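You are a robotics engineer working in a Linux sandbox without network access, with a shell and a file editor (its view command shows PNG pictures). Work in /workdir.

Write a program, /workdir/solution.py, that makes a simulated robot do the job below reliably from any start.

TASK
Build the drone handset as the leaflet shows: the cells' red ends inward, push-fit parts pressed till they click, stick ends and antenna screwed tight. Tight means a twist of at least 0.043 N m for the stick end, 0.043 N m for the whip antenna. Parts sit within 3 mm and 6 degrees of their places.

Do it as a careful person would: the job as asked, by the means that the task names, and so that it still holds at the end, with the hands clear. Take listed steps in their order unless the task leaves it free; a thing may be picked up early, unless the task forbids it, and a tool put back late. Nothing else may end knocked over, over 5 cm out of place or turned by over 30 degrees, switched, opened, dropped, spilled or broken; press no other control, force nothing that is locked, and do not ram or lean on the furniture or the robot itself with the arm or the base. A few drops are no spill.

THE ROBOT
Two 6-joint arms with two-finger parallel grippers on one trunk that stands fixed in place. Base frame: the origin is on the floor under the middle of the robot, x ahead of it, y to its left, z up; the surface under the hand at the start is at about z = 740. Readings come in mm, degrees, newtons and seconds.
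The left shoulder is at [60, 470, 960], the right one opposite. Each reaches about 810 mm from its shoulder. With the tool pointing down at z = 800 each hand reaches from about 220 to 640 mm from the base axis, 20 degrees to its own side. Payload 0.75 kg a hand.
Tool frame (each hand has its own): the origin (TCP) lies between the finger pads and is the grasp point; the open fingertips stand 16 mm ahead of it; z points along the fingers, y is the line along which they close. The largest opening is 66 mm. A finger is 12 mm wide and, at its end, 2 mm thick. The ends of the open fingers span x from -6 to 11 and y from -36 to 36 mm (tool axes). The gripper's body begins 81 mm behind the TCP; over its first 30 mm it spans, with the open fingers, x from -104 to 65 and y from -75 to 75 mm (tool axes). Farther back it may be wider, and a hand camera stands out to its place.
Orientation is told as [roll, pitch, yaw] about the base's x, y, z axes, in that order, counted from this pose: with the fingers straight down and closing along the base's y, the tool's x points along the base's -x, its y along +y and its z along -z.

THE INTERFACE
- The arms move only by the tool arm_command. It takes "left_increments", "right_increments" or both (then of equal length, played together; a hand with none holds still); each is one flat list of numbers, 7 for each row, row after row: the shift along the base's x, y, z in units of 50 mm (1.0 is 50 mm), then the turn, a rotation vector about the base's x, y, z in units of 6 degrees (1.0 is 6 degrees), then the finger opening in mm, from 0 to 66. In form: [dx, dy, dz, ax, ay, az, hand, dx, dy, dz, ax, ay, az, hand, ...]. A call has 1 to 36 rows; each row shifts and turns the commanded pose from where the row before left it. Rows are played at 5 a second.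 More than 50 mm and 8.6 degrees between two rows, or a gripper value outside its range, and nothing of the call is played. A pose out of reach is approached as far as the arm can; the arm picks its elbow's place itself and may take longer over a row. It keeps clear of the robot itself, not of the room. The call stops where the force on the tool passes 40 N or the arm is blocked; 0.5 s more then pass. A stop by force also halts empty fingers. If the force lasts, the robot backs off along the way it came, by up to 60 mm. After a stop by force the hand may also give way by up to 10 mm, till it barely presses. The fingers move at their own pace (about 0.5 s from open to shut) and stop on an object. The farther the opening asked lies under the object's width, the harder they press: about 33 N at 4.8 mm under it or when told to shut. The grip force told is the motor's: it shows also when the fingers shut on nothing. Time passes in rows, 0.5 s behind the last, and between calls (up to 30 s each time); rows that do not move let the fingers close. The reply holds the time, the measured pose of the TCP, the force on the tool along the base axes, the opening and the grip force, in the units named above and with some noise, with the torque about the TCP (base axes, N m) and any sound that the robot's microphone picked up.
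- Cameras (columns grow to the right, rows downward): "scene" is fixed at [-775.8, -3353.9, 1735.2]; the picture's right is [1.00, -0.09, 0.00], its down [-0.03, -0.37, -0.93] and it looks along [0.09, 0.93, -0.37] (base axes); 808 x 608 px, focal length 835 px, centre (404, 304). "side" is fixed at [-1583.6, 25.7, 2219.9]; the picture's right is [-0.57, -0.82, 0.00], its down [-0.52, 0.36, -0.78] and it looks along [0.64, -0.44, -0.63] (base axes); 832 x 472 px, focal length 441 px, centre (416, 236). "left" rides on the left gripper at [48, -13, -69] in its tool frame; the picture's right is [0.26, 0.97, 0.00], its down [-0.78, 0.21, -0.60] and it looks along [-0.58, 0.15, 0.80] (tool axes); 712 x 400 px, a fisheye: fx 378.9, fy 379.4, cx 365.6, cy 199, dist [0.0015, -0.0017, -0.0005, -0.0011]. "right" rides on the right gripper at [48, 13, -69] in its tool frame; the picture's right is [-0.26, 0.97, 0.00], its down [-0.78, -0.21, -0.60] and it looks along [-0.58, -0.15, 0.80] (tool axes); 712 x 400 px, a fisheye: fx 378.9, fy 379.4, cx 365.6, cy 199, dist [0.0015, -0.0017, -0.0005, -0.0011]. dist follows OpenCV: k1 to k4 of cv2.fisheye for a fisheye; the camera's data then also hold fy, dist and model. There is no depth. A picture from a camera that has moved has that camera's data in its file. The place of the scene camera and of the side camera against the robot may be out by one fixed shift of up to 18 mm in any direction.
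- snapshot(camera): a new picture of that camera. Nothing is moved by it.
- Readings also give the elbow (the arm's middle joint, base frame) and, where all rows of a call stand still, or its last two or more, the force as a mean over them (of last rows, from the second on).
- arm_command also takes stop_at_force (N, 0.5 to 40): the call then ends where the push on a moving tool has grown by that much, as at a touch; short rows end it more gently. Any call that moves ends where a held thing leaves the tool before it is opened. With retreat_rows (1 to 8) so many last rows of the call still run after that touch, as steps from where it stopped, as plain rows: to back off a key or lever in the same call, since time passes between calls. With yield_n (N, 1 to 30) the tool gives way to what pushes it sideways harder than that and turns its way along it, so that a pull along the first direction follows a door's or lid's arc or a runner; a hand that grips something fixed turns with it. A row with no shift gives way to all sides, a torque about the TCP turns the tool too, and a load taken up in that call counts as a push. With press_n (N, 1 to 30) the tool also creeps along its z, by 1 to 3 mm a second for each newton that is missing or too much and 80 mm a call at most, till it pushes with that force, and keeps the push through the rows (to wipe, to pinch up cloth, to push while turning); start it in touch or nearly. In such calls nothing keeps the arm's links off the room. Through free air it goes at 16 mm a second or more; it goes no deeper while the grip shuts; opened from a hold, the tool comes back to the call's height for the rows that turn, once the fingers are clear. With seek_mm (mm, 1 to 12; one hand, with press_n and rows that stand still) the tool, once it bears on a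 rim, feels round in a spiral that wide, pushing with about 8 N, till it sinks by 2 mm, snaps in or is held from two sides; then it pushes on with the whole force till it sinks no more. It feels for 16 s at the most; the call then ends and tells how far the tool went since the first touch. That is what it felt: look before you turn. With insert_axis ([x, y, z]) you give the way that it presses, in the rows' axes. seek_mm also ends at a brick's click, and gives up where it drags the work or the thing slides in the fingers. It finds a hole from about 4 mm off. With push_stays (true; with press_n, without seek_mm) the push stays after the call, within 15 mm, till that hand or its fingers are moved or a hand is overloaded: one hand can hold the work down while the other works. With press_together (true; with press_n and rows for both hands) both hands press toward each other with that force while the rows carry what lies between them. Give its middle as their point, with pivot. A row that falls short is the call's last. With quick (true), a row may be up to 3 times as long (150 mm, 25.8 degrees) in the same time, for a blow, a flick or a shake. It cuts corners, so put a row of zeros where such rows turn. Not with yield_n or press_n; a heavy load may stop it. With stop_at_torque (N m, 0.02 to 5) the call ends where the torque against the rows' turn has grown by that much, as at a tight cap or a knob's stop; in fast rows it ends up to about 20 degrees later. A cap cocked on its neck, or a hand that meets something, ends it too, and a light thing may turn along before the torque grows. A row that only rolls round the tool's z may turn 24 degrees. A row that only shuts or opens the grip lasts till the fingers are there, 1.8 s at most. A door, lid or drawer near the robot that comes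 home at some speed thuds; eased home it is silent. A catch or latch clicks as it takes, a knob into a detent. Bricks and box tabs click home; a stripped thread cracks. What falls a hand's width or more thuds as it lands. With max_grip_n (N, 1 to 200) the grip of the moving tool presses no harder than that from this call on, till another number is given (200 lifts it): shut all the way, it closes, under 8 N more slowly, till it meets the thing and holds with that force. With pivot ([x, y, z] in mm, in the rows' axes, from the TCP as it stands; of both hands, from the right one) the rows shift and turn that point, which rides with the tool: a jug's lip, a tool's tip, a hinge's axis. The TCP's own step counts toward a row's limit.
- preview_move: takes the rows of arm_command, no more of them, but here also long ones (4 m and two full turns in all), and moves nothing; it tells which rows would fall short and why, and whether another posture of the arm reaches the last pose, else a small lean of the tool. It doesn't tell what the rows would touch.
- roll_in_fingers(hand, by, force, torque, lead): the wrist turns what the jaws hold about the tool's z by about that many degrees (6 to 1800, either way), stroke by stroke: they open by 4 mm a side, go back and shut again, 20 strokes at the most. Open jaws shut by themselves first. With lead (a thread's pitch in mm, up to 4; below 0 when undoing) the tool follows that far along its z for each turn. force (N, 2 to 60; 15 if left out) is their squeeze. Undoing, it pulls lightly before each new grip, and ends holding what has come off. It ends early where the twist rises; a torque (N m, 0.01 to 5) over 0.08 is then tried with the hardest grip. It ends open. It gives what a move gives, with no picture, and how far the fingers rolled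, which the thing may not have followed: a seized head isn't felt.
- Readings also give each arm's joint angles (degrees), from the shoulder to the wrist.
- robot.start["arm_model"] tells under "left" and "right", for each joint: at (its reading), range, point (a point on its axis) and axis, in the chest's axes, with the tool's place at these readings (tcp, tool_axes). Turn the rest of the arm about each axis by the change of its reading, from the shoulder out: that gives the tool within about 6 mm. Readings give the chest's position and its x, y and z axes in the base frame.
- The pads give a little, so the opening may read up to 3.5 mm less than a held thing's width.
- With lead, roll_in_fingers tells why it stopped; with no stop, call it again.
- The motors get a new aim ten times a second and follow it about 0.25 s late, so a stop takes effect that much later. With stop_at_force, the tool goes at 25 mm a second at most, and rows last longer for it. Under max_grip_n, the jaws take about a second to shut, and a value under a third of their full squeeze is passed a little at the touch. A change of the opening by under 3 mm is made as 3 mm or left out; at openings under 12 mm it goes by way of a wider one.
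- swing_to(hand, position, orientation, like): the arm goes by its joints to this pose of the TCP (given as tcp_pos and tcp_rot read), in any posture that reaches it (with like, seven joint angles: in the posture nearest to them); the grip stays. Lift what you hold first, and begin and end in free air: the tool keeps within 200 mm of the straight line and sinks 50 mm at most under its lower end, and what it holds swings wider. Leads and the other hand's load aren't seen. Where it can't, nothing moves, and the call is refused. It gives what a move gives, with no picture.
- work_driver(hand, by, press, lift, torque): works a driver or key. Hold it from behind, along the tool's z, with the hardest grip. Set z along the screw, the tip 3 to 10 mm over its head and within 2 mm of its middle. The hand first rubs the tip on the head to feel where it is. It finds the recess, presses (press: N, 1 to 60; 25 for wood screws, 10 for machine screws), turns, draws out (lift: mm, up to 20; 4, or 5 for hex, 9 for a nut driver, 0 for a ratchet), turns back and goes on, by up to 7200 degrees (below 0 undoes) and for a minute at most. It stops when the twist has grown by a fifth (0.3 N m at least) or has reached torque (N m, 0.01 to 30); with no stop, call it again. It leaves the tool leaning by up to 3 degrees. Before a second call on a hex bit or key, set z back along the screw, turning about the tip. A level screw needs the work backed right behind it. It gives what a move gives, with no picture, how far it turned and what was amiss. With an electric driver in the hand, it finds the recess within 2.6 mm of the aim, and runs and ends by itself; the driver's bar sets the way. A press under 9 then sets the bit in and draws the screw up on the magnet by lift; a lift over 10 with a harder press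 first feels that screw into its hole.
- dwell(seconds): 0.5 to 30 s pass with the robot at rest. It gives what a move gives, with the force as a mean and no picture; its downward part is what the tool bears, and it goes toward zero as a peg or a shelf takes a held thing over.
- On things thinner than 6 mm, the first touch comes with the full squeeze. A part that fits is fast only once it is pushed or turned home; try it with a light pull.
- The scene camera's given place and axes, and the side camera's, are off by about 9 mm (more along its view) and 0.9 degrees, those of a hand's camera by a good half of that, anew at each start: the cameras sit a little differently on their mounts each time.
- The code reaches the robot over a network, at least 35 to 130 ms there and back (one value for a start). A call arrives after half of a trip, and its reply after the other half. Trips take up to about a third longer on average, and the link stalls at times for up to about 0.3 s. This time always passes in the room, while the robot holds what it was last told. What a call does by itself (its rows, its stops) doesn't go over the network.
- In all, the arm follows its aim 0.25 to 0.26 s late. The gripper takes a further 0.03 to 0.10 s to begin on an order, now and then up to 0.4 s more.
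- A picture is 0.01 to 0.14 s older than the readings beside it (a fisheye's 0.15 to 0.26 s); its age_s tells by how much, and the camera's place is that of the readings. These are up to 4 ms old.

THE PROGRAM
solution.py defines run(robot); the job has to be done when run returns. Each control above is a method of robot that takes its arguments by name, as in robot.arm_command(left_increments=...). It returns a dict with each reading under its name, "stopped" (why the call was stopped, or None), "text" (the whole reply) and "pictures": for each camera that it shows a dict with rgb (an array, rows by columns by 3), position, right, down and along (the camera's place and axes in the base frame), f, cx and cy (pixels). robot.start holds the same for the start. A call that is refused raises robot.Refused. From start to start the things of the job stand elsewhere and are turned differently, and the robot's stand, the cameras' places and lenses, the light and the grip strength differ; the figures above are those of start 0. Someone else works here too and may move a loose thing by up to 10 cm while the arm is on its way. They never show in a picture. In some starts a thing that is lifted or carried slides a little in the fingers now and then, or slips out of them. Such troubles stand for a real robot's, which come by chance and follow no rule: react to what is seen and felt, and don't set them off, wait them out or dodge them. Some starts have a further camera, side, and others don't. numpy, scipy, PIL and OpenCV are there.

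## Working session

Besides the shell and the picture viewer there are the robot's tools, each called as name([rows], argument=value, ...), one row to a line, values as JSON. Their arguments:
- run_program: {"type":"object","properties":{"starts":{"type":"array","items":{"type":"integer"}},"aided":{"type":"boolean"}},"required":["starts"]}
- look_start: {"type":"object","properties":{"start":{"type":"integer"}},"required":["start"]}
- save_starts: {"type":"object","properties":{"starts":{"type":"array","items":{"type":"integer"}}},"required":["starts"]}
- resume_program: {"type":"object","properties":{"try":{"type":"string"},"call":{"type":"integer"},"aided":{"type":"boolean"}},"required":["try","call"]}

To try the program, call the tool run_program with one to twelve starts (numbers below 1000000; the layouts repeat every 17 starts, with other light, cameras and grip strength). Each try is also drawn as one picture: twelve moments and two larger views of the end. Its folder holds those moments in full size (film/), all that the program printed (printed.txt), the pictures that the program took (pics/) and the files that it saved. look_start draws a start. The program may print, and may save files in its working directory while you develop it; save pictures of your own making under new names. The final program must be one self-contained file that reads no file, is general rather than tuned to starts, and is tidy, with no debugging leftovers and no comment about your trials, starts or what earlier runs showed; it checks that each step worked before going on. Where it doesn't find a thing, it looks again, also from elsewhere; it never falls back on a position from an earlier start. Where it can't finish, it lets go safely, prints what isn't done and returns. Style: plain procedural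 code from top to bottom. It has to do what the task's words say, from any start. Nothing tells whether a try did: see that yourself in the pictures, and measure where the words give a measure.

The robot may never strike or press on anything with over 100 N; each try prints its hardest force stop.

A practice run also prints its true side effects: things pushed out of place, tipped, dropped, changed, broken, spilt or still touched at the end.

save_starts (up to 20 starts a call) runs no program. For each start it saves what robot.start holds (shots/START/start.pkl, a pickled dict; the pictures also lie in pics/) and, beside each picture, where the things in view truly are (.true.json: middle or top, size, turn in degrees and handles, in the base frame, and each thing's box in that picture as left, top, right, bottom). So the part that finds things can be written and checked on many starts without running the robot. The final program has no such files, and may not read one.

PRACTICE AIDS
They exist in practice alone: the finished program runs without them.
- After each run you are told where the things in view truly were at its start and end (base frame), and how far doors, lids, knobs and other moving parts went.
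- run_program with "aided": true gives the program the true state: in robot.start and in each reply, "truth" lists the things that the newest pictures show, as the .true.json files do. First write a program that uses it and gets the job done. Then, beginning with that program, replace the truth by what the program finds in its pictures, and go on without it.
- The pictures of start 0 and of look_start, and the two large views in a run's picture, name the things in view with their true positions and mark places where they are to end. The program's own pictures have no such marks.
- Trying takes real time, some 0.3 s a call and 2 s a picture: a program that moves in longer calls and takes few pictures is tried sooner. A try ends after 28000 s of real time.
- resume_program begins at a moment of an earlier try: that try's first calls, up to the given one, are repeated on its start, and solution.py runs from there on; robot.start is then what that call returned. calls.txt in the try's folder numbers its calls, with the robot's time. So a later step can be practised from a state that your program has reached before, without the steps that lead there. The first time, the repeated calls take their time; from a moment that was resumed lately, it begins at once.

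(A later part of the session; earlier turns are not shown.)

```bash
cd /workdir && cat src/40_motion.py src/50_calibration.py src/60_survey.py
```

```text
# ---------------------------------------------------------------- moving

OPEN = 66.0


def send(hand, rows, **options):
    increments = [float(value) for row in rows for value in row]
    return note(world.robot.arm_command(**{hand + "_increments": increments}, **options))


def slacken(hand):
    """Brings the remembered command back into the band that friction allows around the measured joints."""
    joints = arms[hand].joints
    rest = joints - sag(joints)
    arms[hand].aim = np.clip(arms[hand].aim, rest - STICTION, rest + STICTION)


def drive(hand, aims, speed=35.0, pause=2, free=True, **options):
    """Takes the joint command through these aims; tells whether it got there."""
    arm = arms[hand]
    rows = []
    for aim in aims:
        for count in itertools.count(int(np.abs(aim - arm.aim).max() / 9) + 1):
            poses = [forward(hand, joints) for joints in np.linspace(arm.aim, aim, count + 1)]
            steps = np.array([np.r_[(b - a)[:3, 3], untwist(b @ inv(a))[:3]] for a, b in zip(poses, poses[1:])])
            if norm(steps[:, :3], axis=1).max() < speed and norm(steps[:, 3:], axis=1).max() < 8.4:
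                break
        rows += [[*step[:3] / 50, *step[3:] / 6, arm.opening] for step in steps]
        arm.aim = aim
    rows += [[0] * 6 + [arm.opening]] * pause
    stopped = None
    for first in range(0, len(rows), 36):
        stopped = send(hand, rows[first:first + 36], **options)["stopped"]
        if stopped:
            break
    if free or stopped:
        slacken(hand)
    return not stopped


def aim_for(hand, pose, coming_from):
    """The joint command that brings the tool to rest at a pose, given the joint angles that it comes from."""
    joints = joints_for(hand, pose)
    return joints - sag(joints) + FRICTION * np.clip((joints - coming_from) / 0.3, -1, 1)


def move(hand, *poses, gap=None, **options):
    """Moves the tool through these poses, from each to the next by turning the joints evenly."""
    arm = arms[hand]
    if gap is not None:
        arm.opening = float(np.clip(gap, 0, OPEN))
    origins = [arms[hand].joints] + [joints_for(hand, pose) for pose in poses]
    return drive(hand, [aim_for(hand, pose, origin) for pose, origin in zip(poses, origins)], **options)


def nudge(hand, shift, point=15 * Z, push=None):
    """Shifts a point of the tool a little, by the plain shift that friction lets come closest to it.

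    Waist, shoulder and elbow each stick or slide, while the wrist follows its command. With `push` the tool bears on
    something: the shoulder stays where it is, and its command goes down by that much.
    """
    arm = arms[hand]
    poses = [forward(hand, arm.joints + step) for step in np.vstack([np.zeros(6), 0.01 * np.eye(6)])]
    slopes = np.array([apply(pose, point) - apply(poses[0], point) for pose in poses[1:]]).T / 0.01
    turns = np.array([untwist(pose @ inv(poses[0]))[:3] for pose in poses[1:]]).T / 0.01
    follow = -np.linalg.solve(turns[:, 3:], turns[:, :3])
    band = STICTION[:3]
    lead = np.clip((arm.aim + sag(arm.joints) - arm.joints)[:3], -band, band)
    weights = np.array([1, 1, 0.6 if push is None else 0])
    choices = []
    for sense in map(np.array, itertools.product((0, -1, 1), (0, -1, 1) if push is None else (0,), (0, -1, 1))):
        low = np.where(sense < 0, -9, np.where(sense > 0, band, -band) - lead)
        high = np.where(sense > 0, 9, np.where(sense < 0, -band, band) - lead)
        if push is not None:
            low[1], high[1] = -push / slopes[2, 1] + np.array([0, 1e-6])
        moving = slopes[:, :3] * np.abs(sense)
        matrix = np.vstack([(moving + slopes[:, 3:] @ follow) * weights[:, None], 0.3 * np.eye(3), np.diag(0.25 * (sense == 0))])
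        wanted = np.r_[(shift - moving @ (lead - sense * band)) * weights, np.zeros(3), -0.25 * lead * (sense == 0)]
        best = lsq_linear(matrix, wanted, (low, high), method="bvls")
        choices.append((best.cost, best.x))
    step = min(choices, key=lambda choice: choice[0])[1]
    return drive(hand, [arm.aim + np.r_[step, follow @ step]], pause=1)


def settle(hand, pose, within, point=15 * Z, tries=4):
    """Nudges the tool till a point of it is where this pose has it, within so much sideways and in height."""
    for _ in range(tries):
        miss = apply(pose, point) - apply(tool_pose(hand), point)
        if norm(miss[:2]) < within[0] and abs(miss[2]) < within[1]:
            return
        if not nudge(hand, miss, point):
            raise Trouble("the arm was stopped")


def hand_points(hand):
    """Points on the gripper and on what it holds, in the tool frame."""
    part = arms[hand].holding
    held = apply(part.in_hand, some_points(part.kind)) if part else np.zeros((0, 3))
    return np.vstack([finger_points(max(arms[hand].gap, arms[hand].opening))[::3], BODY_POINTS, held])


def lifted(hand, pose, rise):
    """A pose that much above this one; drawn in, or else swung up from the shoulder, if it would be out of reach."""
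    inward = unit((shoulder(hand) - pose[:3, 3]) * [1, 1, 0])
    choices = [shifted(pose, max(0, rise) * Z + back * inward) for back in range(0, 30, 5)]
    swing = np.degrees(max(0, rise) / norm((shoulder(hand) - pose[:3, 3])[:2]))
    swung = true_pose(hand, joints_for(hand, pose) - [0, swing, 0, 0, 0, 0])
    return next((choice for choice in choices if reachable(hand, choice)), swung)


def route(hand, goal):
    """Two poses, over the tool and over the goal, between which the hand clears everything on the table."""
    points, ends = hand_points(hand), np.array([tool_pose(hand), goal])
    heights = widened(height_map(), 12) if world.clutter is not None else np.full(MAP_SIZE, TALLEST + 10)
    lowest = (points @ ends[:, 2, :3].T + ends[:, 2, 3]).min(0) - world.table
    level = 25
    for _ in range(6):
        above = [lifted(hand, pose, level - low) for pose, low in zip(ends, lowest)]
        way = np.array([true_pose(hand, joints) for joints in np.linspace(*joints_for(hand, np.array(above)), 50)])
        lacking = 18 - headroom(heights, way, points).min()
        if lacking < 1:
            break
        level = max(level, lowest.min()) + lacking
    return above


def parking(hand):
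    return frame((290, 450 * SIDE[hand], world.table + 230), TOOL_DOWN)


def travel(hand, pose, gap=None, speed=40.0):
    """Goes to a pose over everything on the table, after the other arm has got out of the way."""
    for other in HANDS:
        if other != hand and norm(tool_pose(other)[:3, 3] - parking(other)[:3, 3]) > 60:
            move(other, *route(other, parking(other)), parking(other), speed=48, pause=0)
    start = tool_pose(hand)
    up, across = route(hand, pose)
    way = [step for step, end in ((up, start), (across, pose)) if norm(step[:3, 3] - end[:3, 3]) > 3]
    if not move(hand, *way, pose, gap=gap, speed=speed):
        raise Trouble("the arm was stopped on its way")


def looking(hand, target, distance, azimuth, elevation, roll=0):
    """The tool pose whose camera looks at a point from that far, in that direction, that steeply downward."""
    camera = frame(target, azimuth * Z) @ frame(rotation=(90 + elevation) * Y) @ frame(-distance * Z, (90 + roll) * Z)
    return camera @ inv(arms[hand].mount)


# ---------------------------------------------------------------- calibration

NOMINAL_TABLE = 740.0


def begin(robot):
    """Sets up the records of the two arms and the world from the first readings."""
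    picture = robot.start["pictures"]["left"]
    world.robot, world.table, world.clutter, world.parts = robot, NOMINAL_TABLE, None, []
    world.lens = Record(focal=np.array([picture["f"], picture["fy"]]), centre=np.array([picture["cx"], picture["cy"]]),
                        bend=np.r_[np.asarray(picture["dist"])[::-1], 1])
    for hand in HANDS:
        arms[hand] = Record(offsets=np.zeros(6), shift=np.zeros(3), table_colour=None, opening=OPEN, holding=None)
    note(robot.start)
    for hand, arm in arms.items():
        arm.mount = arm.stated_mount = inv(tool_pose(hand)) @ stated_pose(robot.start["pictures"][hand])
        arm.aim = arm.joints - sag(arm.joints)


def find_mount(hand):
    """Finds where the camera sits on the gripper, from the outlines of the fingers at two openings."""
    arm = arms[hand]
    nominal, nothing, sightings = inv(arm.mount), np.zeros((HEIGHT, WIDTH), bool), []
    prior = spread(0.5, 6)
    for gap in (OPEN, 24):
        move(hand, gap=gap, pause=4)
        view = take_view(hand)
        model = make_model(finger_solids(view.gap))
        starts = [inv(arm.mount)] if sightings else [shifted(nominal, depth * Z) for depth in range(-12, 13, 3)]
        found = search(view, model, starts, 2 if sightings else 12, prior, 3, 5, (10, 6, 4, 2.5), np.eye(3)[:2],
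                       hidden=nothing)
        if found.score < 0.5:
            raise Trouble("the fingers were not recognised in the picture")
        sightings.append((found.in_camera, found.information))
        arm.mount = inv(fuse(nominal, prior, sightings, spread(0.05, 0.05)))
    arm.finger_mount = arm.mount
    arm.opening = OPEN


def adjust(sightings):
    """Finds the joint offsets, camera mounts, table height and shell pose that explain the sightings best.

    The tool's position is taken to read nearly true in a middle posture; each arm is shifted as a whole to that end.
    """
    shell, middle = world.shell, np.array([0, 18, 102, 0, 60, 0.0])
    of_arm = [1.2, 0.4, 0.4, 3, 2, 3, 0.15, 0.15, 0.15, 0.25, 0.25, 0.4, 1.2, 1.2, 1.2]
    scale = np.r_[of_arm, of_arm, 20, 50, 50, 1.5]

    def misses(values):
        for (hand, arm), own in zip(arms.items(), (values * scale)[:30].reshape(2, 15)):
            arm.offsets, arm.mount = own[:6], twist(own[6:12]) @ arm.finger_mount
            arm.shift = own[12:] + (forward(hand, middle) - forward(hand, middle + arm.offsets))[:3, 3]
        yaw, x, y, z = (values * scale)[30:]
        world.table = NOMINAL_TABLE + z
        world.shell = frame((shell[0, 3] + x, shell[1, 3] + y, world.table), turn(yaw * Z) @ shell[:3, :3])
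        seen = np.array([untwist(inv(camera_pose(view) @ found.in_camera) @ world.shell) @ weight
                         for view, found, weight in sightings])
        return seen, 1 / np.sqrt(1 + (seen ** 2).sum(1, keepdims=True) / 16)

    values, each = np.zeros(len(scale)), np.eye(len(scale))
    for step in range(6):
        seen, trust = misses(values)
        trust = trust if step > 1 else 1
        slopes = np.array([((misses(values + 0.01 * one)[0] - seen) * trust).ravel() / 0.01 for one in each]).T
        values -= np.linalg.solve(slopes.T @ slopes + each, slopes.T @ (seen * trust).ravel() + values)
    misses(values)


def sight_shell(view, span, turns):
    """Looks for the bare back shell near where it is expected; gives a sighting for `adjust`, or None."""
    model, camera = MODELS["back shell"], camera_pose(view)
    poses = [inv(camera) @ world.shell @ frame(rotation=degrees * Z) for degrees in turns]
    found = search(view, model, poses, span, spread(4, 15), 3 if span > 10 else 2, 4 if span > 10 else 1, (12, 7, 4))
    found = fit(view, model, found.in_camera, spread(10, 30), (3, 2.5))
    if found.score < 0.42 or found.length < 150:
        return None
    return view, found, np.linalg.cholesky(inv(inv(found.information) + inv(spread(0.12, 0.4))))


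def calibrate(hand, sightings):
    """Looks at the back shell in many postures, and adjusts the calibration after each."""
    count = 0
    for nearest, swing, elevation, roll in ((300, 0, 50, 0), (260, -35, 45, 15), (240, 40, 45, -15), (250, 0, 30, 0),
                                            (200, 0, 72, 0), (200, -80, 55, -15), (200, 80, 55, 15), (200, 130, 65, 0),
                                            (200, -130, 65, 0), (280, 20, 35, 25), (300, -20, 65, -25),
                                            (280, -15, 35, -25)):
        target = world.shell[:3, 3] + 10 * Z
        poses = [looking(hand, target, distance, heading(target - shoulder(hand)) + swing, elevation, roll)
                 for distance in range(nearest, 420, 20)]
        poses = [pose for pose in poses if reachable(hand, pose, 3) and pose[2, 3] > world.table + 105]
        if not poses:
            continue
        move(hand, poses[0]) if count else travel(hand, poses[0])
        sighting = sight_shell(take_view(hand), 40 if count < 3 else 10, (-4, 0, 4) if count < 3 else (0,))
        if sighting:
            count += 1
            sightings.append(sighting)
            adjust(sightings)
    if count < 3:
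        raise Trouble("the back shell was not seen well enough to calibrate the %s arm" % hand)


# ---------------------------------------------------------------- survey

def on_plane(view, pixels, height):
    """Where the rays of these pixels meet the level plane that high above the table."""
    camera = camera_pose(view)
    directions = rays(np.asarray(pixels, float)) @ camera[:3, :3].T
    drop = np.minimum(directions[..., 2:], -0.05)
    return camera[:3, 3] + directions * (world.table + height - camera[2, 3]) / drop


def survey_poses(hand, shift=0):
    """Tool poses from which the camera sees this arm's half of the table."""
    columns = (560, 420, 280, 150, 30) if hand == "left" else (-340, -220, -100, 0)
    poses = []
    for x, distance, elevation, ys in ((320, 270, 74, columns), (470, 270, 70, columns[::-1]), (630, 310, 54, columns)):
        for y in ys:
            target = np.array([x + shift, y + shift, world.table])
            choices = [looking(hand, target, distance, 0.6 * heading(target - shoulder(hand)) + shift, elevation - less)
                       for less in range(0, 20, 4)]
            poses += [pose for pose in choices if reachable(hand, pose, 2)][:1]
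    return poses


def look_round(hand, shift=0):
    """Pictures of this arm's half of the table."""
    views = []
    for pose in survey_poses(hand, shift):
        move(hand, pose, gap=OPEN) if views else travel(hand, pose, OPEN)
        views.append(take_view(hand))
    return views


def find_shell(views):
    """Finds the back shell as a large grey patch that its model fits; gives a sighting of it, or None."""
    patches = []
    for view in views:
        red, green, blue = cv2.split(cv2.GaussianBlur(view.image, (0, 0), 2))
        grey = view.free & (blue > 0.9 * red) & (blue < 1.5 * red) & (green < 1.3 * red) & (green > 0.1) & (green < 0.55)
        grey = cv2.morphologyEx(grey.astype(np.uint8), cv2.MORPH_CLOSE, np.ones((15, 15)))
        for contour in cv2.findContours(grey, cv2.RETR_EXTERNAL, cv2.CHAIN_APPROX_SIMPLE)[0]:
            centre, sides, slant = cv2.minAreaRect(on_plane(view, contour[:, 0], 15)[:, :2].astype(np.float32))
            patches.append((norm(np.sort(sides) - [140, 184]), centre, slant, view))
    for _, centre, slant, view in sorted(patches, key=lambda patch: patch[0])[:6]:
        world.shell = frame((*centre, world.table), slant * Z)
        sighting = sight_shell(view, 20, [quarter + fine for quarter in range(0, 360, 90) for fine in (-4, 0, 4)])
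        if sighting:
            seen = camera_pose(view) @ sighting[1].in_camera
            world.shell = frame((*seen[:2, 3], world.table), heading(seen[:, 0]) * Z)
            return sighting
    return None
```

```bash
cd /workdir && cat src/65_detect.py src/70_map.py src/75_plan.py
```

```text
# ---------------------------------------------------------------- finding the parts

HUES = ("red", "green", "blue", "yellow", "dark", "wood", "table", "white", "grey", "other")


def hues(image):
    """The index in HUES of each pixel."""
    red, green, blue = np.moveaxis(np.maximum(image, 0) + 0.03, -1, 0)
    warm, cool, light = np.log(red / green), np.log(blue / green), np.maximum(np.maximum(red, green), blue)
    rules = [(warm > 0.65) & (cool > -0.8) & (cool < 0.4) & (light > 0.2),
             (warm < -0.35) & (cool < -0.1) & (light > 0.17),
             (warm < -0.3) & (light > 0.23),
             (cool < -1.15) & (light > 0.28),
             light < 0.25,
             (cool < -0.32) & (warm > 0.17),
             (cool < -0.125) & (np.abs(warm - 0.09) < 0.1),
             (light > 0.66) & (np.abs(cool) < 0.2),
             (np.abs(warm) < 0.2) & (np.abs(cool) < 0.25)]
    return np.select(rules, range(len(rules)), len(rules)).astype(np.uint8)


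def patches(view, kind, covered):
    """Places on the table where a view shows a patch like this kind's, each with how unlike it is."""
    spec, camera = KINDS[kind], camera_pose(view)
    mask = ((view.hues == HUES.index(spec.hue)) & view.free & ~covered).astype(np.uint8)
    mask = cv2.morphologyEx(cv2.morphologyEx(mask, cv2.MORPH_OPEN, np.ones((3, 3))), cv2.MORPH_CLOSE, np.ones((7, 7)))
    count, labels, stats, centres = cv2.connectedComponentsWithStats(mask)
    cut = set(labels[cv2.erode(np.pad(view.free[1:-1, 1:-1], 1).astype(np.uint8), np.ones((5, 5))) == 0])
    found = []
    for k in range(1, count):
        place = on_plane(view, centres[k], {"antenna": 50, "display": 21}.get(kind, spec.middle[2] * 0.8))
        distance = norm(place - camera[:3, 3])
        unlike = abs(np.log(stats[k, cv2.CC_STAT_AREA] * (distance / world.lens.focal[0]) ** 2 / spec.area))
        if unlike < 1.2 and distance < 480 and 215 < place[0] < 830 and -500 < place[1] < 700:
            found.append((unlike + distance / 400 + (k in cut), place, view))
    return found


def hue_match(view, kind, in_camera):
    """How well the part's own colour fills its outline in a view, and ends there."""
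    solids, hue = SOLIDS[kind], HUES.index(KINDS[kind].hue)
    inside, near, wide = (silhouette(solids, in_camera, grow) for grow in (0, 3, 7))
    rows, columns = np.nonzero(inside & view.free)
    if len(rows) < 30:
        return 0
    rows, columns = rows[::len(rows) // 400 + 1], columns[::len(rows) // 400 + 1]
    _, which, _ = cast(solids, inv(in_camera)[:3, 3], rays(np.c_[columns, rows]) @ in_camera[:3, :3])
    own = np.r_[hues(np.array([GREY if s.colour == STEEL else s.colour for s in solids])) == hue, False][which]
    filled = (view.hues[rows, columns] == hue)[own].sum() / (own.sum() + 1)
    ring = (view.hues == hue)[wide & ~near & view.free]
    return min(1, filled / 0.7) * (1 - ring.sum() / (len(ring) + 1))


def share_in_view(view, kind, pose):
    """The share of a part that lies in the free part of a view."""
    pixels = project(apply(inv(camera_pose(view)) @ pose, MODELS[kind].points[::5])).round().astype(int)
    inside = ((pixels >= 0) & (pixels < [WIDTH, HEIGHT])).all(1)
    return view.free[tuple(pixels[inside].T[::-1])].sum() / len(pixels)


def yaws(kind, up):
    """The turns on the table that make a part look different."""
    symmetry = KINDS[kind].symmetry if abs(up[2]) > 0.9 else 2 if kind == "stick end" else 1
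    return np.arange(0, 360 / symmetry, 8 if kind == "front shell" else 12) if symmetry else [0]


def settle_pose(part):
    """Takes a part to lie flat on the table unless it is clearly seen not to."""
    if part.kind == "cell" or (KINDS[part.kind].symmetry == 0 and abs(part.pose[2, 2]) < 0.7):
        axis, top, middle = (X, Z, 9 * Z) if part.kind == "cell" else (Z, X, 0 * Z)
        up = part.pose[2, :3]
        roll = np.degrees(np.arctan2(np.cross(top, up) @ axis, top @ up))
        part.pose = part.pose @ frame(middle, roll * axis) @ frame(-middle)
    up = max(np.vstack([np.eye(3), -np.eye(3)]), key=lambda up: part.pose[2, :3] @ up)
    flat = laid_down(part.kind, part.pose, up)
    rise = apply(part.pose, KINDS[part.kind].middle)[2] - apply(flat, KINDS[part.kind].middle)[2]
    part.flat = angle(part.pose[:3, :3] @ up, Z) < 6 and rise < 5
    if part.flat:
        part.pose = flat


def confirm(kind, start, views):
    """Fits a part to several views together; gives it with a merit between 0 and 1."""
    pose, prior = start, spread(5, (4, 4, 3), start)
    for span in (7, 1):
        fits = [search(view, MODELS[kind], [inv(camera_pose(view)) @ pose], span, prior, 1.5, 2, (4, 2.5)) for view in views]
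        sightings = [(camera_pose(view) @ found.in_camera, found.information) for view, found in zip(views, fits)]
        pose = fuse(start, spread(10, 8), sightings, spread(0.7, 1.2))
    merits = [found.score * hue_match(view, kind, found.in_camera) for view, found in zip(views, fits)]
    return Record(kind=kind, pose=pose, seat=None, places=[], merit=np.mean(sorted(merits)[-3:]) * (1 if len(views) > 1 else 0.9))


def examine(kind, place, view, views, up):
    """Fits a kind of part at a place in one view, and checks it in others; gives the part with its merit."""
    model, camera = MODELS[kind], camera_pose(view)
    part = Record(kind=kind, pose=laid_down(kind, frame(place - KINDS[kind].middle), up))
    if kind == "antenna" and up[2] > 0.9:
        part.pose = shifted(part.pose, 10 * Z)
    span = 40 if kind == "front shell" else 14
    found = search(view, model, [inv(camera) @ turned(part, yaw) for yaw in yaws(kind, up)], span,
                   spread((3, 3, 10), (8, 8, 1.5), part.pose), 3 if span > 20 else 2, 4)
    part.pose, part.merit = camera @ found.in_camera, 0
    if found.score * hue_match(view, kind, found.in_camera) < 0.22:
        return part
    shares = [share_in_view(other, kind, part.pose) for other in views]
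    distances = [norm(camera_pose(other)[:3, 3] - middle_of(part)) for other in views]
    best = sorted(range(len(views)), key=lambda k: distances[k] / (shares[k] ** 2 + 0.01))[:4]
    chosen = [views[k] for k in best if shares[k] > 0.5 and distances[k] < 520] or [view]
    part = confirm(kind, part.pose, chosen)
    if up is X and part.merit < 0.62:
        leaning = [shifted(part.pose @ frame(KINDS[kind].middle, lean * Y) @ frame(-KINDS[kind].middle), 2 * Z)
                   for lean in (-20, 20)]
        part = max([part] + [confirm(kind, pose, chosen) for pose in leaning], key=lambda part: part.merit)
    return part


def on_table():
    """The parts that no hand holds; those that are fitted lie where the back shell takes them."""
    for part in world.parts:
        if part.seat is not None:
            part.pose = world.shell @ part.seat
    return [part for part in world.parts if all(part is not arm.holding for arm in arms.values())]


def known_solids():
    """The solids of everything that is known to be on the table, each with its pose."""
    return [(SOLIDS["back shell"], world.shell)] + [(SOLIDS[part.kind], part.pose) for part in on_table()]


def missing(kind):
    return sum(seat.kind == kind for seat in SEATS) - sum(part.kind == kind for part in world.parts)


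def overlaps(part):
    """Whether the middle of a part lies in something that is already known."""
    for solids, pose in known_solids():
        point = apply(inv(pose), middle_of(part))
        if any((solid.normals @ point < solid.levels + 2).all() for solid in solids):
            return True
    return False


def find_parts(views):
    """Adds the parts that these views show and that are not known yet to world.parts, the surest first."""
    covered = [np.any([silhouette(solids, inv(camera_pose(view)) @ pose, 3) for solids, pose in known_solids()], axis=0)
               for view in views]
    tried, candidates = [], []

    def accept(least):
        for part in sorted(candidates, key=lambda part: -part.merit):
            if part.merit > least and missing(part.kind) and not overlaps(part):
                settle_pose(part)
                world.parts.append(part)
                for view, mask in zip(views, covered):
                    mask |= silhouette(SOLIDS[part.kind], inv(camera_pose(view)) @ part.pose, 3)

    for sweep, least in enumerate((0.5, 0.42, 0.34)):
        for kind in filter(missing, KINDS):
            seeds = sorted((seed for view, mask in zip(views, covered) for seed in patches(view, kind, mask)),
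                           key=lambda seed: seed[0])
            for up in KINDS[kind].ups[:sweep + 1]:
                budget, near = 3 + 2 * missing(kind), 50 if kind == "front shell" else 10
                for _, place, view in seeds:
                    if budget and missing(kind) and not any(k == kind and u is up and norm(p - place) < near
                                                            for k, u, p in tried):
                        budget -= 1
                        tried.append((kind, up, place))
                        candidates.append(examine(kind, place, view, views, up))
                        accept(0.64)
        accept(least)
    return candidates


# ---------------------------------------------------------------- what is in the way

MAP_ORIGIN, MAP_SIZE = np.array([150, -560]), (760, 1320)
RACK_HEIGHT, TALLEST = 11, 85


def map_clutter(views):
    """Heights of everything but the parts, per square millimetre: what no view shows to be free counts as filled."""
    cells = np.moveaxis(np.mgrid[:MAP_SIZE[0]:2, :MAP_SIZE[1]:2], 0, -1) + MAP_ORIGIN + 0.5
    heights = np.full(cells.shape[:2], TALLEST, np.float32)
    for view in views:
        to_camera = inv(camera_pose(view))
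        bare = view.hues == HUES.index("table")
        bare |= np.any([silhouette(solids, to_camera @ pose, 4) for solids, pose in known_solids()], axis=0)
        low = bare | (view.hues == HUES.index("wood"))
        bare, low = (cv2.erode(cv2.medianBlur((mask & view.free).astype(np.uint8), 5), np.ones((5, 5))) for mask in (bare, low))
        near = norm(cells - camera_pose(view)[:2, 3], axis=-1) < 380
        for level in (0, 5, RACK_HEIGHT, 18, 26, 36, 48, 62):
            open_ = near & (heights > level)
            pixels = project(apply(to_camera, np.c_[cells[open_], np.full(open_.sum(), world.table + level)]))
            pixels = np.clip(pixels.round().astype(int) + 1, 0, [WIDTH + 1, HEIGHT + 1])
            free = np.pad(bare if level < RACK_HEIGHT else low, 1)[pixels[:, 1], pixels[:, 0]]
            heights[open_] = np.where(free, level, heights[open_])
    heights[cells[..., 0] < np.where(cells[..., 1] > -370, 278, 262)] = 0
    heights = cv2.medianBlur(heights, 3)
    racks = cv2.morphologyEx((heights == RACK_HEIGHT).astype(np.uint8), cv2.MORPH_OPEN, np.ones((3, 3)))
    for contour in cv2.findContours(racks, cv2.RETR_EXTERNAL, cv2.CHAIN_APPROX_SIMPLE)[0]:
        corners = cv2.boxPoints(cv2.minAreaRect(contour))
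        if cv2.contourArea(contour) > max(500, 0.65 * cv2.contourArea(corners)):
            rack = cv2.fillConvexPoly(np.zeros_like(heights), corners.round().astype(np.int32), RACK_HEIGHT)
            heights = np.maximum(heights, rack)
    world.clutter = np.kron(heights, np.ones((2, 2), np.float32))


def stamp(heights, solids, pose):
    """Raises a height map to the tops of these solids."""
    for solid in solids:
        points = apply(pose, solid.starts)
        cells = np.clip(points[:, :2] - MAP_ORIGIN, 0, np.array(MAP_SIZE) - 1)
        low, high = cells.min(0).astype(int), cells.max(0).astype(int) + 2
        window = heights[low[0]:high[0], low[1]:high[1]]
        hull = cv2.convexHull(((cells - low)[:, ::-1] * 16).astype(np.int32))
        top = cv2.fillConvexPoly(np.zeros_like(window), hull, points[:, 2].max() - world.table, cv2.LINE_4, 4)
        np.maximum(window, top, out=window)


def height_map(*without):
    """Heights above the table of everything that stands on it, except for these parts."""
    heights = world.clutter.copy()
    stamp(heights, SOLIDS["back shell"], world.shell)
    for part in on_table():
        if not any(part is other for other in without):
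            stamp(heights, SOLIDS[part.kind], part.pose)
    return heights


def widened(heights, radius):
    return cv2.dilate(heights, cv2.getStructuringElement(cv2.MORPH_ELLIPSE, (2 * radius + 1, 2 * radius + 1)))


def headroom(heights, poses, points):
    """For each of a stack of poses: how high the lowest of these points stays above a height map."""
    spots = points @ np.swapaxes(poses[:, :3, :3], 1, 2) + poses[:, None, :3, 3]
    cells = np.clip((spots[..., :2] - MAP_ORIGIN).round().astype(int), 0, np.array(MAP_SIZE) - 1)
    return (spots[..., 2] - world.table - heights[cells[..., 0], cells[..., 1]]).min(1)


def some_points(kind):
    return MODELS[kind].points[::len(MODELS[kind].points) // 150 + 1]


def finger_points(gap):
    """Points on the two fingers, in the tool frame."""
    back, along, out, side = np.meshgrid([0, 2, 4, 7, 10, 14, 19, 25, 32, 40, 50, 62], np.linspace(0, 1, 5), [0, 1], [-1, 1])
    return np.stack([-1.5 - 0.355 * back + along * (11 + 0.55 * back),
                     side * (gap / 2 + 0.1 * back + out * (1.6 + 0.36 * back)), 15 - back], -1).reshape(-1, 3)


BODY_POINTS = np.array([(x, y, z) for x, z in ((-36, -84), (-24, -63), (-8, -63), (8, -63), (24, -63), (34, -84))
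                        for y in range(-76, 77, 12)]
                       + [(x, y, z) for x, z in ((46, -76), (56, -72), (66, -81), (-50, -100), (-64, -100), (-78, -97),
                                                 (-91, -95), (-104, -95)) for y in range(-30, 31, 12)], float)


# ---------------------------------------------------------------- planning grips and places

MARGINS = ((7, 4, 0), (4.5, 2, 12), (3, 1, 30), (2, 0, 70))
TIP_CLEARANCE = 2.0


def room(heights):
    """A height map widened for each of MARGINS: (play beside each finger, widening, cost)."""
    return [widened(heights, grow) for _, grow, _ in MARGINS] + [widened(heights, 8)]


def play_for(maps, poses, width):
    """For each tool pose: the most play with which the open hand stands free, and its cost (infinite for none)."""
    play, cost = np.zeros(len(poses)), np.full(len(poses), np.inf)
    open_ = headroom(maps[-1], poses, BODY_POINTS) > 4
    for heights, (margin, _, price) in zip(maps, MARGINS):
        index = np.nonzero(open_ & (cost == np.inf))[0]
        index = index[headroom(heights, poses[index], finger_points(min(width + 2 * margin, OPEN))) > 0.3]
        play[index], cost[index] = margin, price
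    return play, cost


def reach_cost(hand, poses):
    """Infinite for tool poses out of reach, and growing toward the ends of the joints' ranges."""
    joints = joints_for(hand, poses)
    spare = np.minimum(joints - JOINT_LOW, JOINT_HIGH - joints).min(-1)
    return np.where(spare > 1.5, 1.5 * np.maximum(0, 14 - spare), np.inf)


def standoff(pose, distance=42):
    """Where the hand waits and looks before it goes to this pose."""
    return pose @ frame(-distance * Z)


def upright(part):
    return part.pose[2, 2] > 0.97 and (part.flat or part.kind == "antenna")


def fitting_grips(kind):
    """The grips from straight above, in the part's frame, with their widths."""
    spec = KINDS[kind]
    aside = 0 if kind in ("stick end", "antenna") else 2.5
    return [(frame((*hold.point[:2], spec.tip + 15), (heading(hold.axis) + side) * Z) @ frame(aside * X, TOOL_DOWN), hold.width)
            for hold in spec.holds if not hold.cost for side in (90, -90)]


def seat_cost(kind, goal, grip, width, maps):
    """How good a grip is for putting a part at each of these poses in the shell: play for the fingers and cost."""
    poses = world.shell @ goal @ grip
    play, cost = play_for(maps, poses, width - 2)
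    return play - 1, cost + reach_cost("left", poses) + reach_cost("left", frame(45 * Z) @ poses)


def plan_fitting(part, seat):
    """The best grip of the left hand that takes a part as it stands right to its seat, or None."""
    if not upright(part):
        return None
    maps, plans = room(height_map(part)), []
    goals = np.array([seat.pose @ frame(rotation=yaw * Z) for yaw in np.arange(0, 360, 360 / (KINDS[part.kind].symmetry or 24))])
    for grip, width in fitting_grips(part.kind):
        poses = np.array([part.pose @ grip, standoff(part.pose @ grip)])
        play, cost = play_for(maps, poses[:1], width)
        cost = cost[0] + reach_cost("left", poses).sum() + 0.05 * abs(joints_for("left", poses[0])[5])
        if cost < np.inf:
            release, costs = seat_cost(part.kind, goals, grip, width, maps)
            costs = costs + 0.15 * np.abs(joints_for("left", world.shell @ goals @ grip)[:, 5])
            k = costs.argmin()
            plans.append(Record(hand="left", grip=grip, width=width, least=width, play=play[0], cost=cost + costs[k],
                                goal=goals[k], release=release[k]))
    return min((plan for plan in plans if plan.cost < np.inf), key=lambda plan: plan.cost, default=None)


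def above_table(poses, width):
    """Tool poses raised, in the plane between the fingers, as far as the fingertips need; and how far that was."""
    low = (finger_points(min(width + 10, OPEN)) @ poses[:, 2, :3].T + poses[:, 2, 3]).min(0)
    climb = poses[:, 2, :3] * [1, 0, 1]
    shift = climb * (np.maximum(0, world.table + TIP_CLEARANCE - low) / (climb ** 2).sum(1))[:, None]
    raised = poses.copy()
    raised[:, :3, 3] += np.einsum("nij,nj->ni", poses[:, :3, :3], shift)
    return raised, shift


def carrying_grips(part, maps):
    """All grips by which either hand can take a part as it lies, the best first."""
    plans = []
    tilts = (-56, -49, -40, -30, -15, 0, 15, 30, 42)
    round_ = not KINDS[part.kind].symmetry and abs(part.pose[2, 2]) > 0.7
    for hold in KINDS[part.kind].holds:
        axis = part.pose[:3, :3] @ hold.axis
        if abs(axis[2]) > (0.6 if KINDS[part.kind].symmetry or hold.cost or round_ else 0.1):
            continue
        for skew in (0,) if round_ or hold.width > 40 else (0, -15, 15, -30, 30, -42, 42):
            width = (hold.width + 14 * abs(np.sin(np.radians(skew)))) / np.cos(np.radians(skew))
            ways = np.array(list(itertools.product((90, -90), (0,) if round_ else (0, -12, 12, -24, 24), tilts)))
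            poses = np.tile(np.eye(4), (len(ways), 1, 1))
            poses[:, :3, :3] = (turn((heading(axis) + skew + ways[:, :1]) * Z) @ TOOL_DOWN
                                @ turn(ways[:, 1:2] * X) @ turn(ways[:, 2:] * Y))
            poses[:, :3, 3] = apply(part.pose, hold.point) - poses[:, :3, :3] @ [3.5, 0, 10]
            poses, shift = above_table(poses, width)
            costs = hold.cost + 1.3 * abs(skew) + np.abs(ways[:, 1:]) @ [2, 0.15] + 8 * (ways[:, 2] > 0)
            costs = np.where((shift[:, 2] > -4) & (np.abs(shift[:, 0]) < 5.5), costs, np.inf)
            for hand in HANDS:
                total = costs + reach_cost(hand, poses) + reach_cost(hand, standoff(poses))
                index = np.nonzero(total < np.inf)[0]
                play, cost = play_for(maps, poses[index], width)
                cost += np.maximum(play_for(maps, standoff(poses[index], 20), width)[1] - 100, 0)
                plans += [Record(hand=hand, grip=inv(part.pose) @ poses[k], width=width, least=hold.width, play=own,
                                 cost=total[k] + extra)
                          for k, own, extra in zip(index, play, cost) if extra < np.inf]
    return sorted(plans, key=lambda plan: plan.cost)


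def raising_grip(kind, up):
    """The slanting grip, in the part's frame, that stands it up again when this side of it points up."""
    return frame(KINDS[kind].middle, np.array([Z, np.cross(-up, Z), -up]).T) @ frame(rotation=-49 * Y) @ frame((-6, 0, -12))


def work_left(kind, poses):
    """A measure of the handling that a part would still need at each of these poses before it can be fitted."""
    middles = poses[:, :3, :3] @ KINDS[kind].middle + poses[:, :3, 3]
    distance = norm((middles - shoulder("left"))[:, :2], axis=1)
    if poses[0, 2, 2] < -0.9:
        return 450 + 0.3 * distance
    if poses[0, 2, 2] > 0.9:
        ready = np.min([reach_cost("left", standoff(poses @ grip)) for grip, _ in fitting_grips(kind)[:2]], axis=0)
        return np.minimum(ready + 0.15 * np.maximum(0, distance - 480), 150 + 0.3 * distance)
    grips = poses @ raising_grip(kind, poses[0, 2, :3])
    return np.minimum(150 + reach_cost("left", grips) + reach_cost("left", standoff(grips)), 300 + 0.3 * distance)


def plan_place(part, hand, grip, width, maps, spots):
    """The best place for a part that is held by this grip: its pose there and the cost, or None."""
    up = max(np.vstack([np.eye(3), -np.eye(3)]), key=lambda up: part.pose[2, :3] @ up)
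    ups = [up] + ([Z] if up[2] == 0 else [X, -X, Y, -Y] if up[2] < 0 else [])
    spots = spots[norm(spots[:, :2] - shoulder(hand)[:2], axis=1) < 740]
    choices = []
    for up in ups:
        resting = laid_down(part.kind, part.pose, up)
        resting = frame(-apply(resting, KINDS[part.kind].middle) * [1, 1, 0]) @ resting
        poses = np.array([frame(rotation=yaw * Z) @ resting for yaw in range(0, 360, 15)])
        if headroom(np.zeros(MAP_SIZE), poses[:1] @ grip, BODY_POINTS)[0] < 4:
            continue
        poses = np.repeat(poses[None], len(spots), 0)
        poses[:, :, :2, 3] += spots[:, None, :2]
        poses = poses.reshape(-1, 4, 4)
        costs = reach_cost(hand, poses @ grip) + np.repeat(spots[:, 2], 24)
        poses, costs = poses[costs < np.inf], costs[costs < np.inf]
        if not len(poses):
            continue
        costs += work_left(part.kind, poses) + reach_cost(hand, standoff(poses @ grip, 35))
        costs += 0.04 * norm(poses[:, :2, 3] - part.pose[:2, 3], axis=1) + 0.04 * np.abs(joints_for(hand, poses @ grip)[:, 3:]).sum(1)
        order = np.argsort(costs)[:min(3000, np.isfinite(costs).sum())]
        for first in range(0, len(order), 150):
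            index = order[first:first + 150]
            free = headroom(maps[-1], poses[index], some_points(part.kind)) > -0.5
            for coming in [grip] + ([raising_grip(part.kind, up)] if up[2] == 0 else []):
                free &= headroom(maps[-1], standoff(poses[index] @ coming, 30), BODY_POINTS) > 4
                free &= headroom(maps[-1], poses[index] @ coming, BODY_POINTS) > 4
                free &= headroom(maps[0], frame(2 * Z) @ poses[index] @ coming, finger_points(min(width + 12, OPEN))) > 0
            if free.any():
                choices.append((poses[index[free][0]], costs[index[free][0]]))
                break
    return min(choices, key=lambda choice: choice[1], default=None)


def free_spots(part, heights):
    """Places on the table with room for a part, each as x, y and the cost of its neighbours being near."""
    distance = cv2.distanceTransform((heights < 3).astype(np.uint8), cv2.DIST_L2, 5)
    extent = np.abs(MODELS[part.kind].points - KINDS[part.kind].middle)[:, :2].max(0)
    step = 25 if part.kind == "front shell" else 16
    spots = np.array(list(itertools.product(range(300, 690, step), range(-200, 620, step))))
    around = distance[tuple((spots - MAP_ORIGIN).T)]
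    cost = 2.5 * np.maximum(0, (0 if part.kind == "front shell" else extent.max()) + 30 - around)
    for earlier in part.places:
        cost += 200 * (norm(spots - earlier[:2], axis=1) < 50)
    return np.c_[spots, cost][around > (extent.min() * 0.6 if part.kind == "front shell" else extent.min() + 14)]


def table_map(part):
    """The height map for putting a part down, with the ground that is to stay clear filled in."""
    heights = height_map(part)
    heights[:268 - MAP_ORIGIN[0]] = 5
    for pose in world.reserved:
        stamp(heights, [box(0, 0, 200, 156, 0, 5, GREY)], pose)
    return heights


def plan_carrying(part):
    """The grip from which a part can be put down so that least is left to do, or None."""
    heights = table_map(part)
    maps, spots, best, seen = room(heights), free_spots(part, heights), None, set()
    for plan in carrying_grips(part, room(height_map(part))):
        kind_of_grip = (plan.hand, *np.round(7 * plan.grip[2, :3]), round(7 * (part.pose @ plan.grip)[2, 0]))
        if best and plan.cost > best.cost:
            break
        if kind_of_grip not in seen:
            seen.add(kind_of_grip)
            place = plan_place(part, plan.hand, plan.grip, plan.width, maps, spots)
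            if place and (not best or plan.cost + place[1] < best.cost):
                best = Record(**{**vars(plan), "cost": plan.cost + place[1]}, place=place[0])
    return best
```

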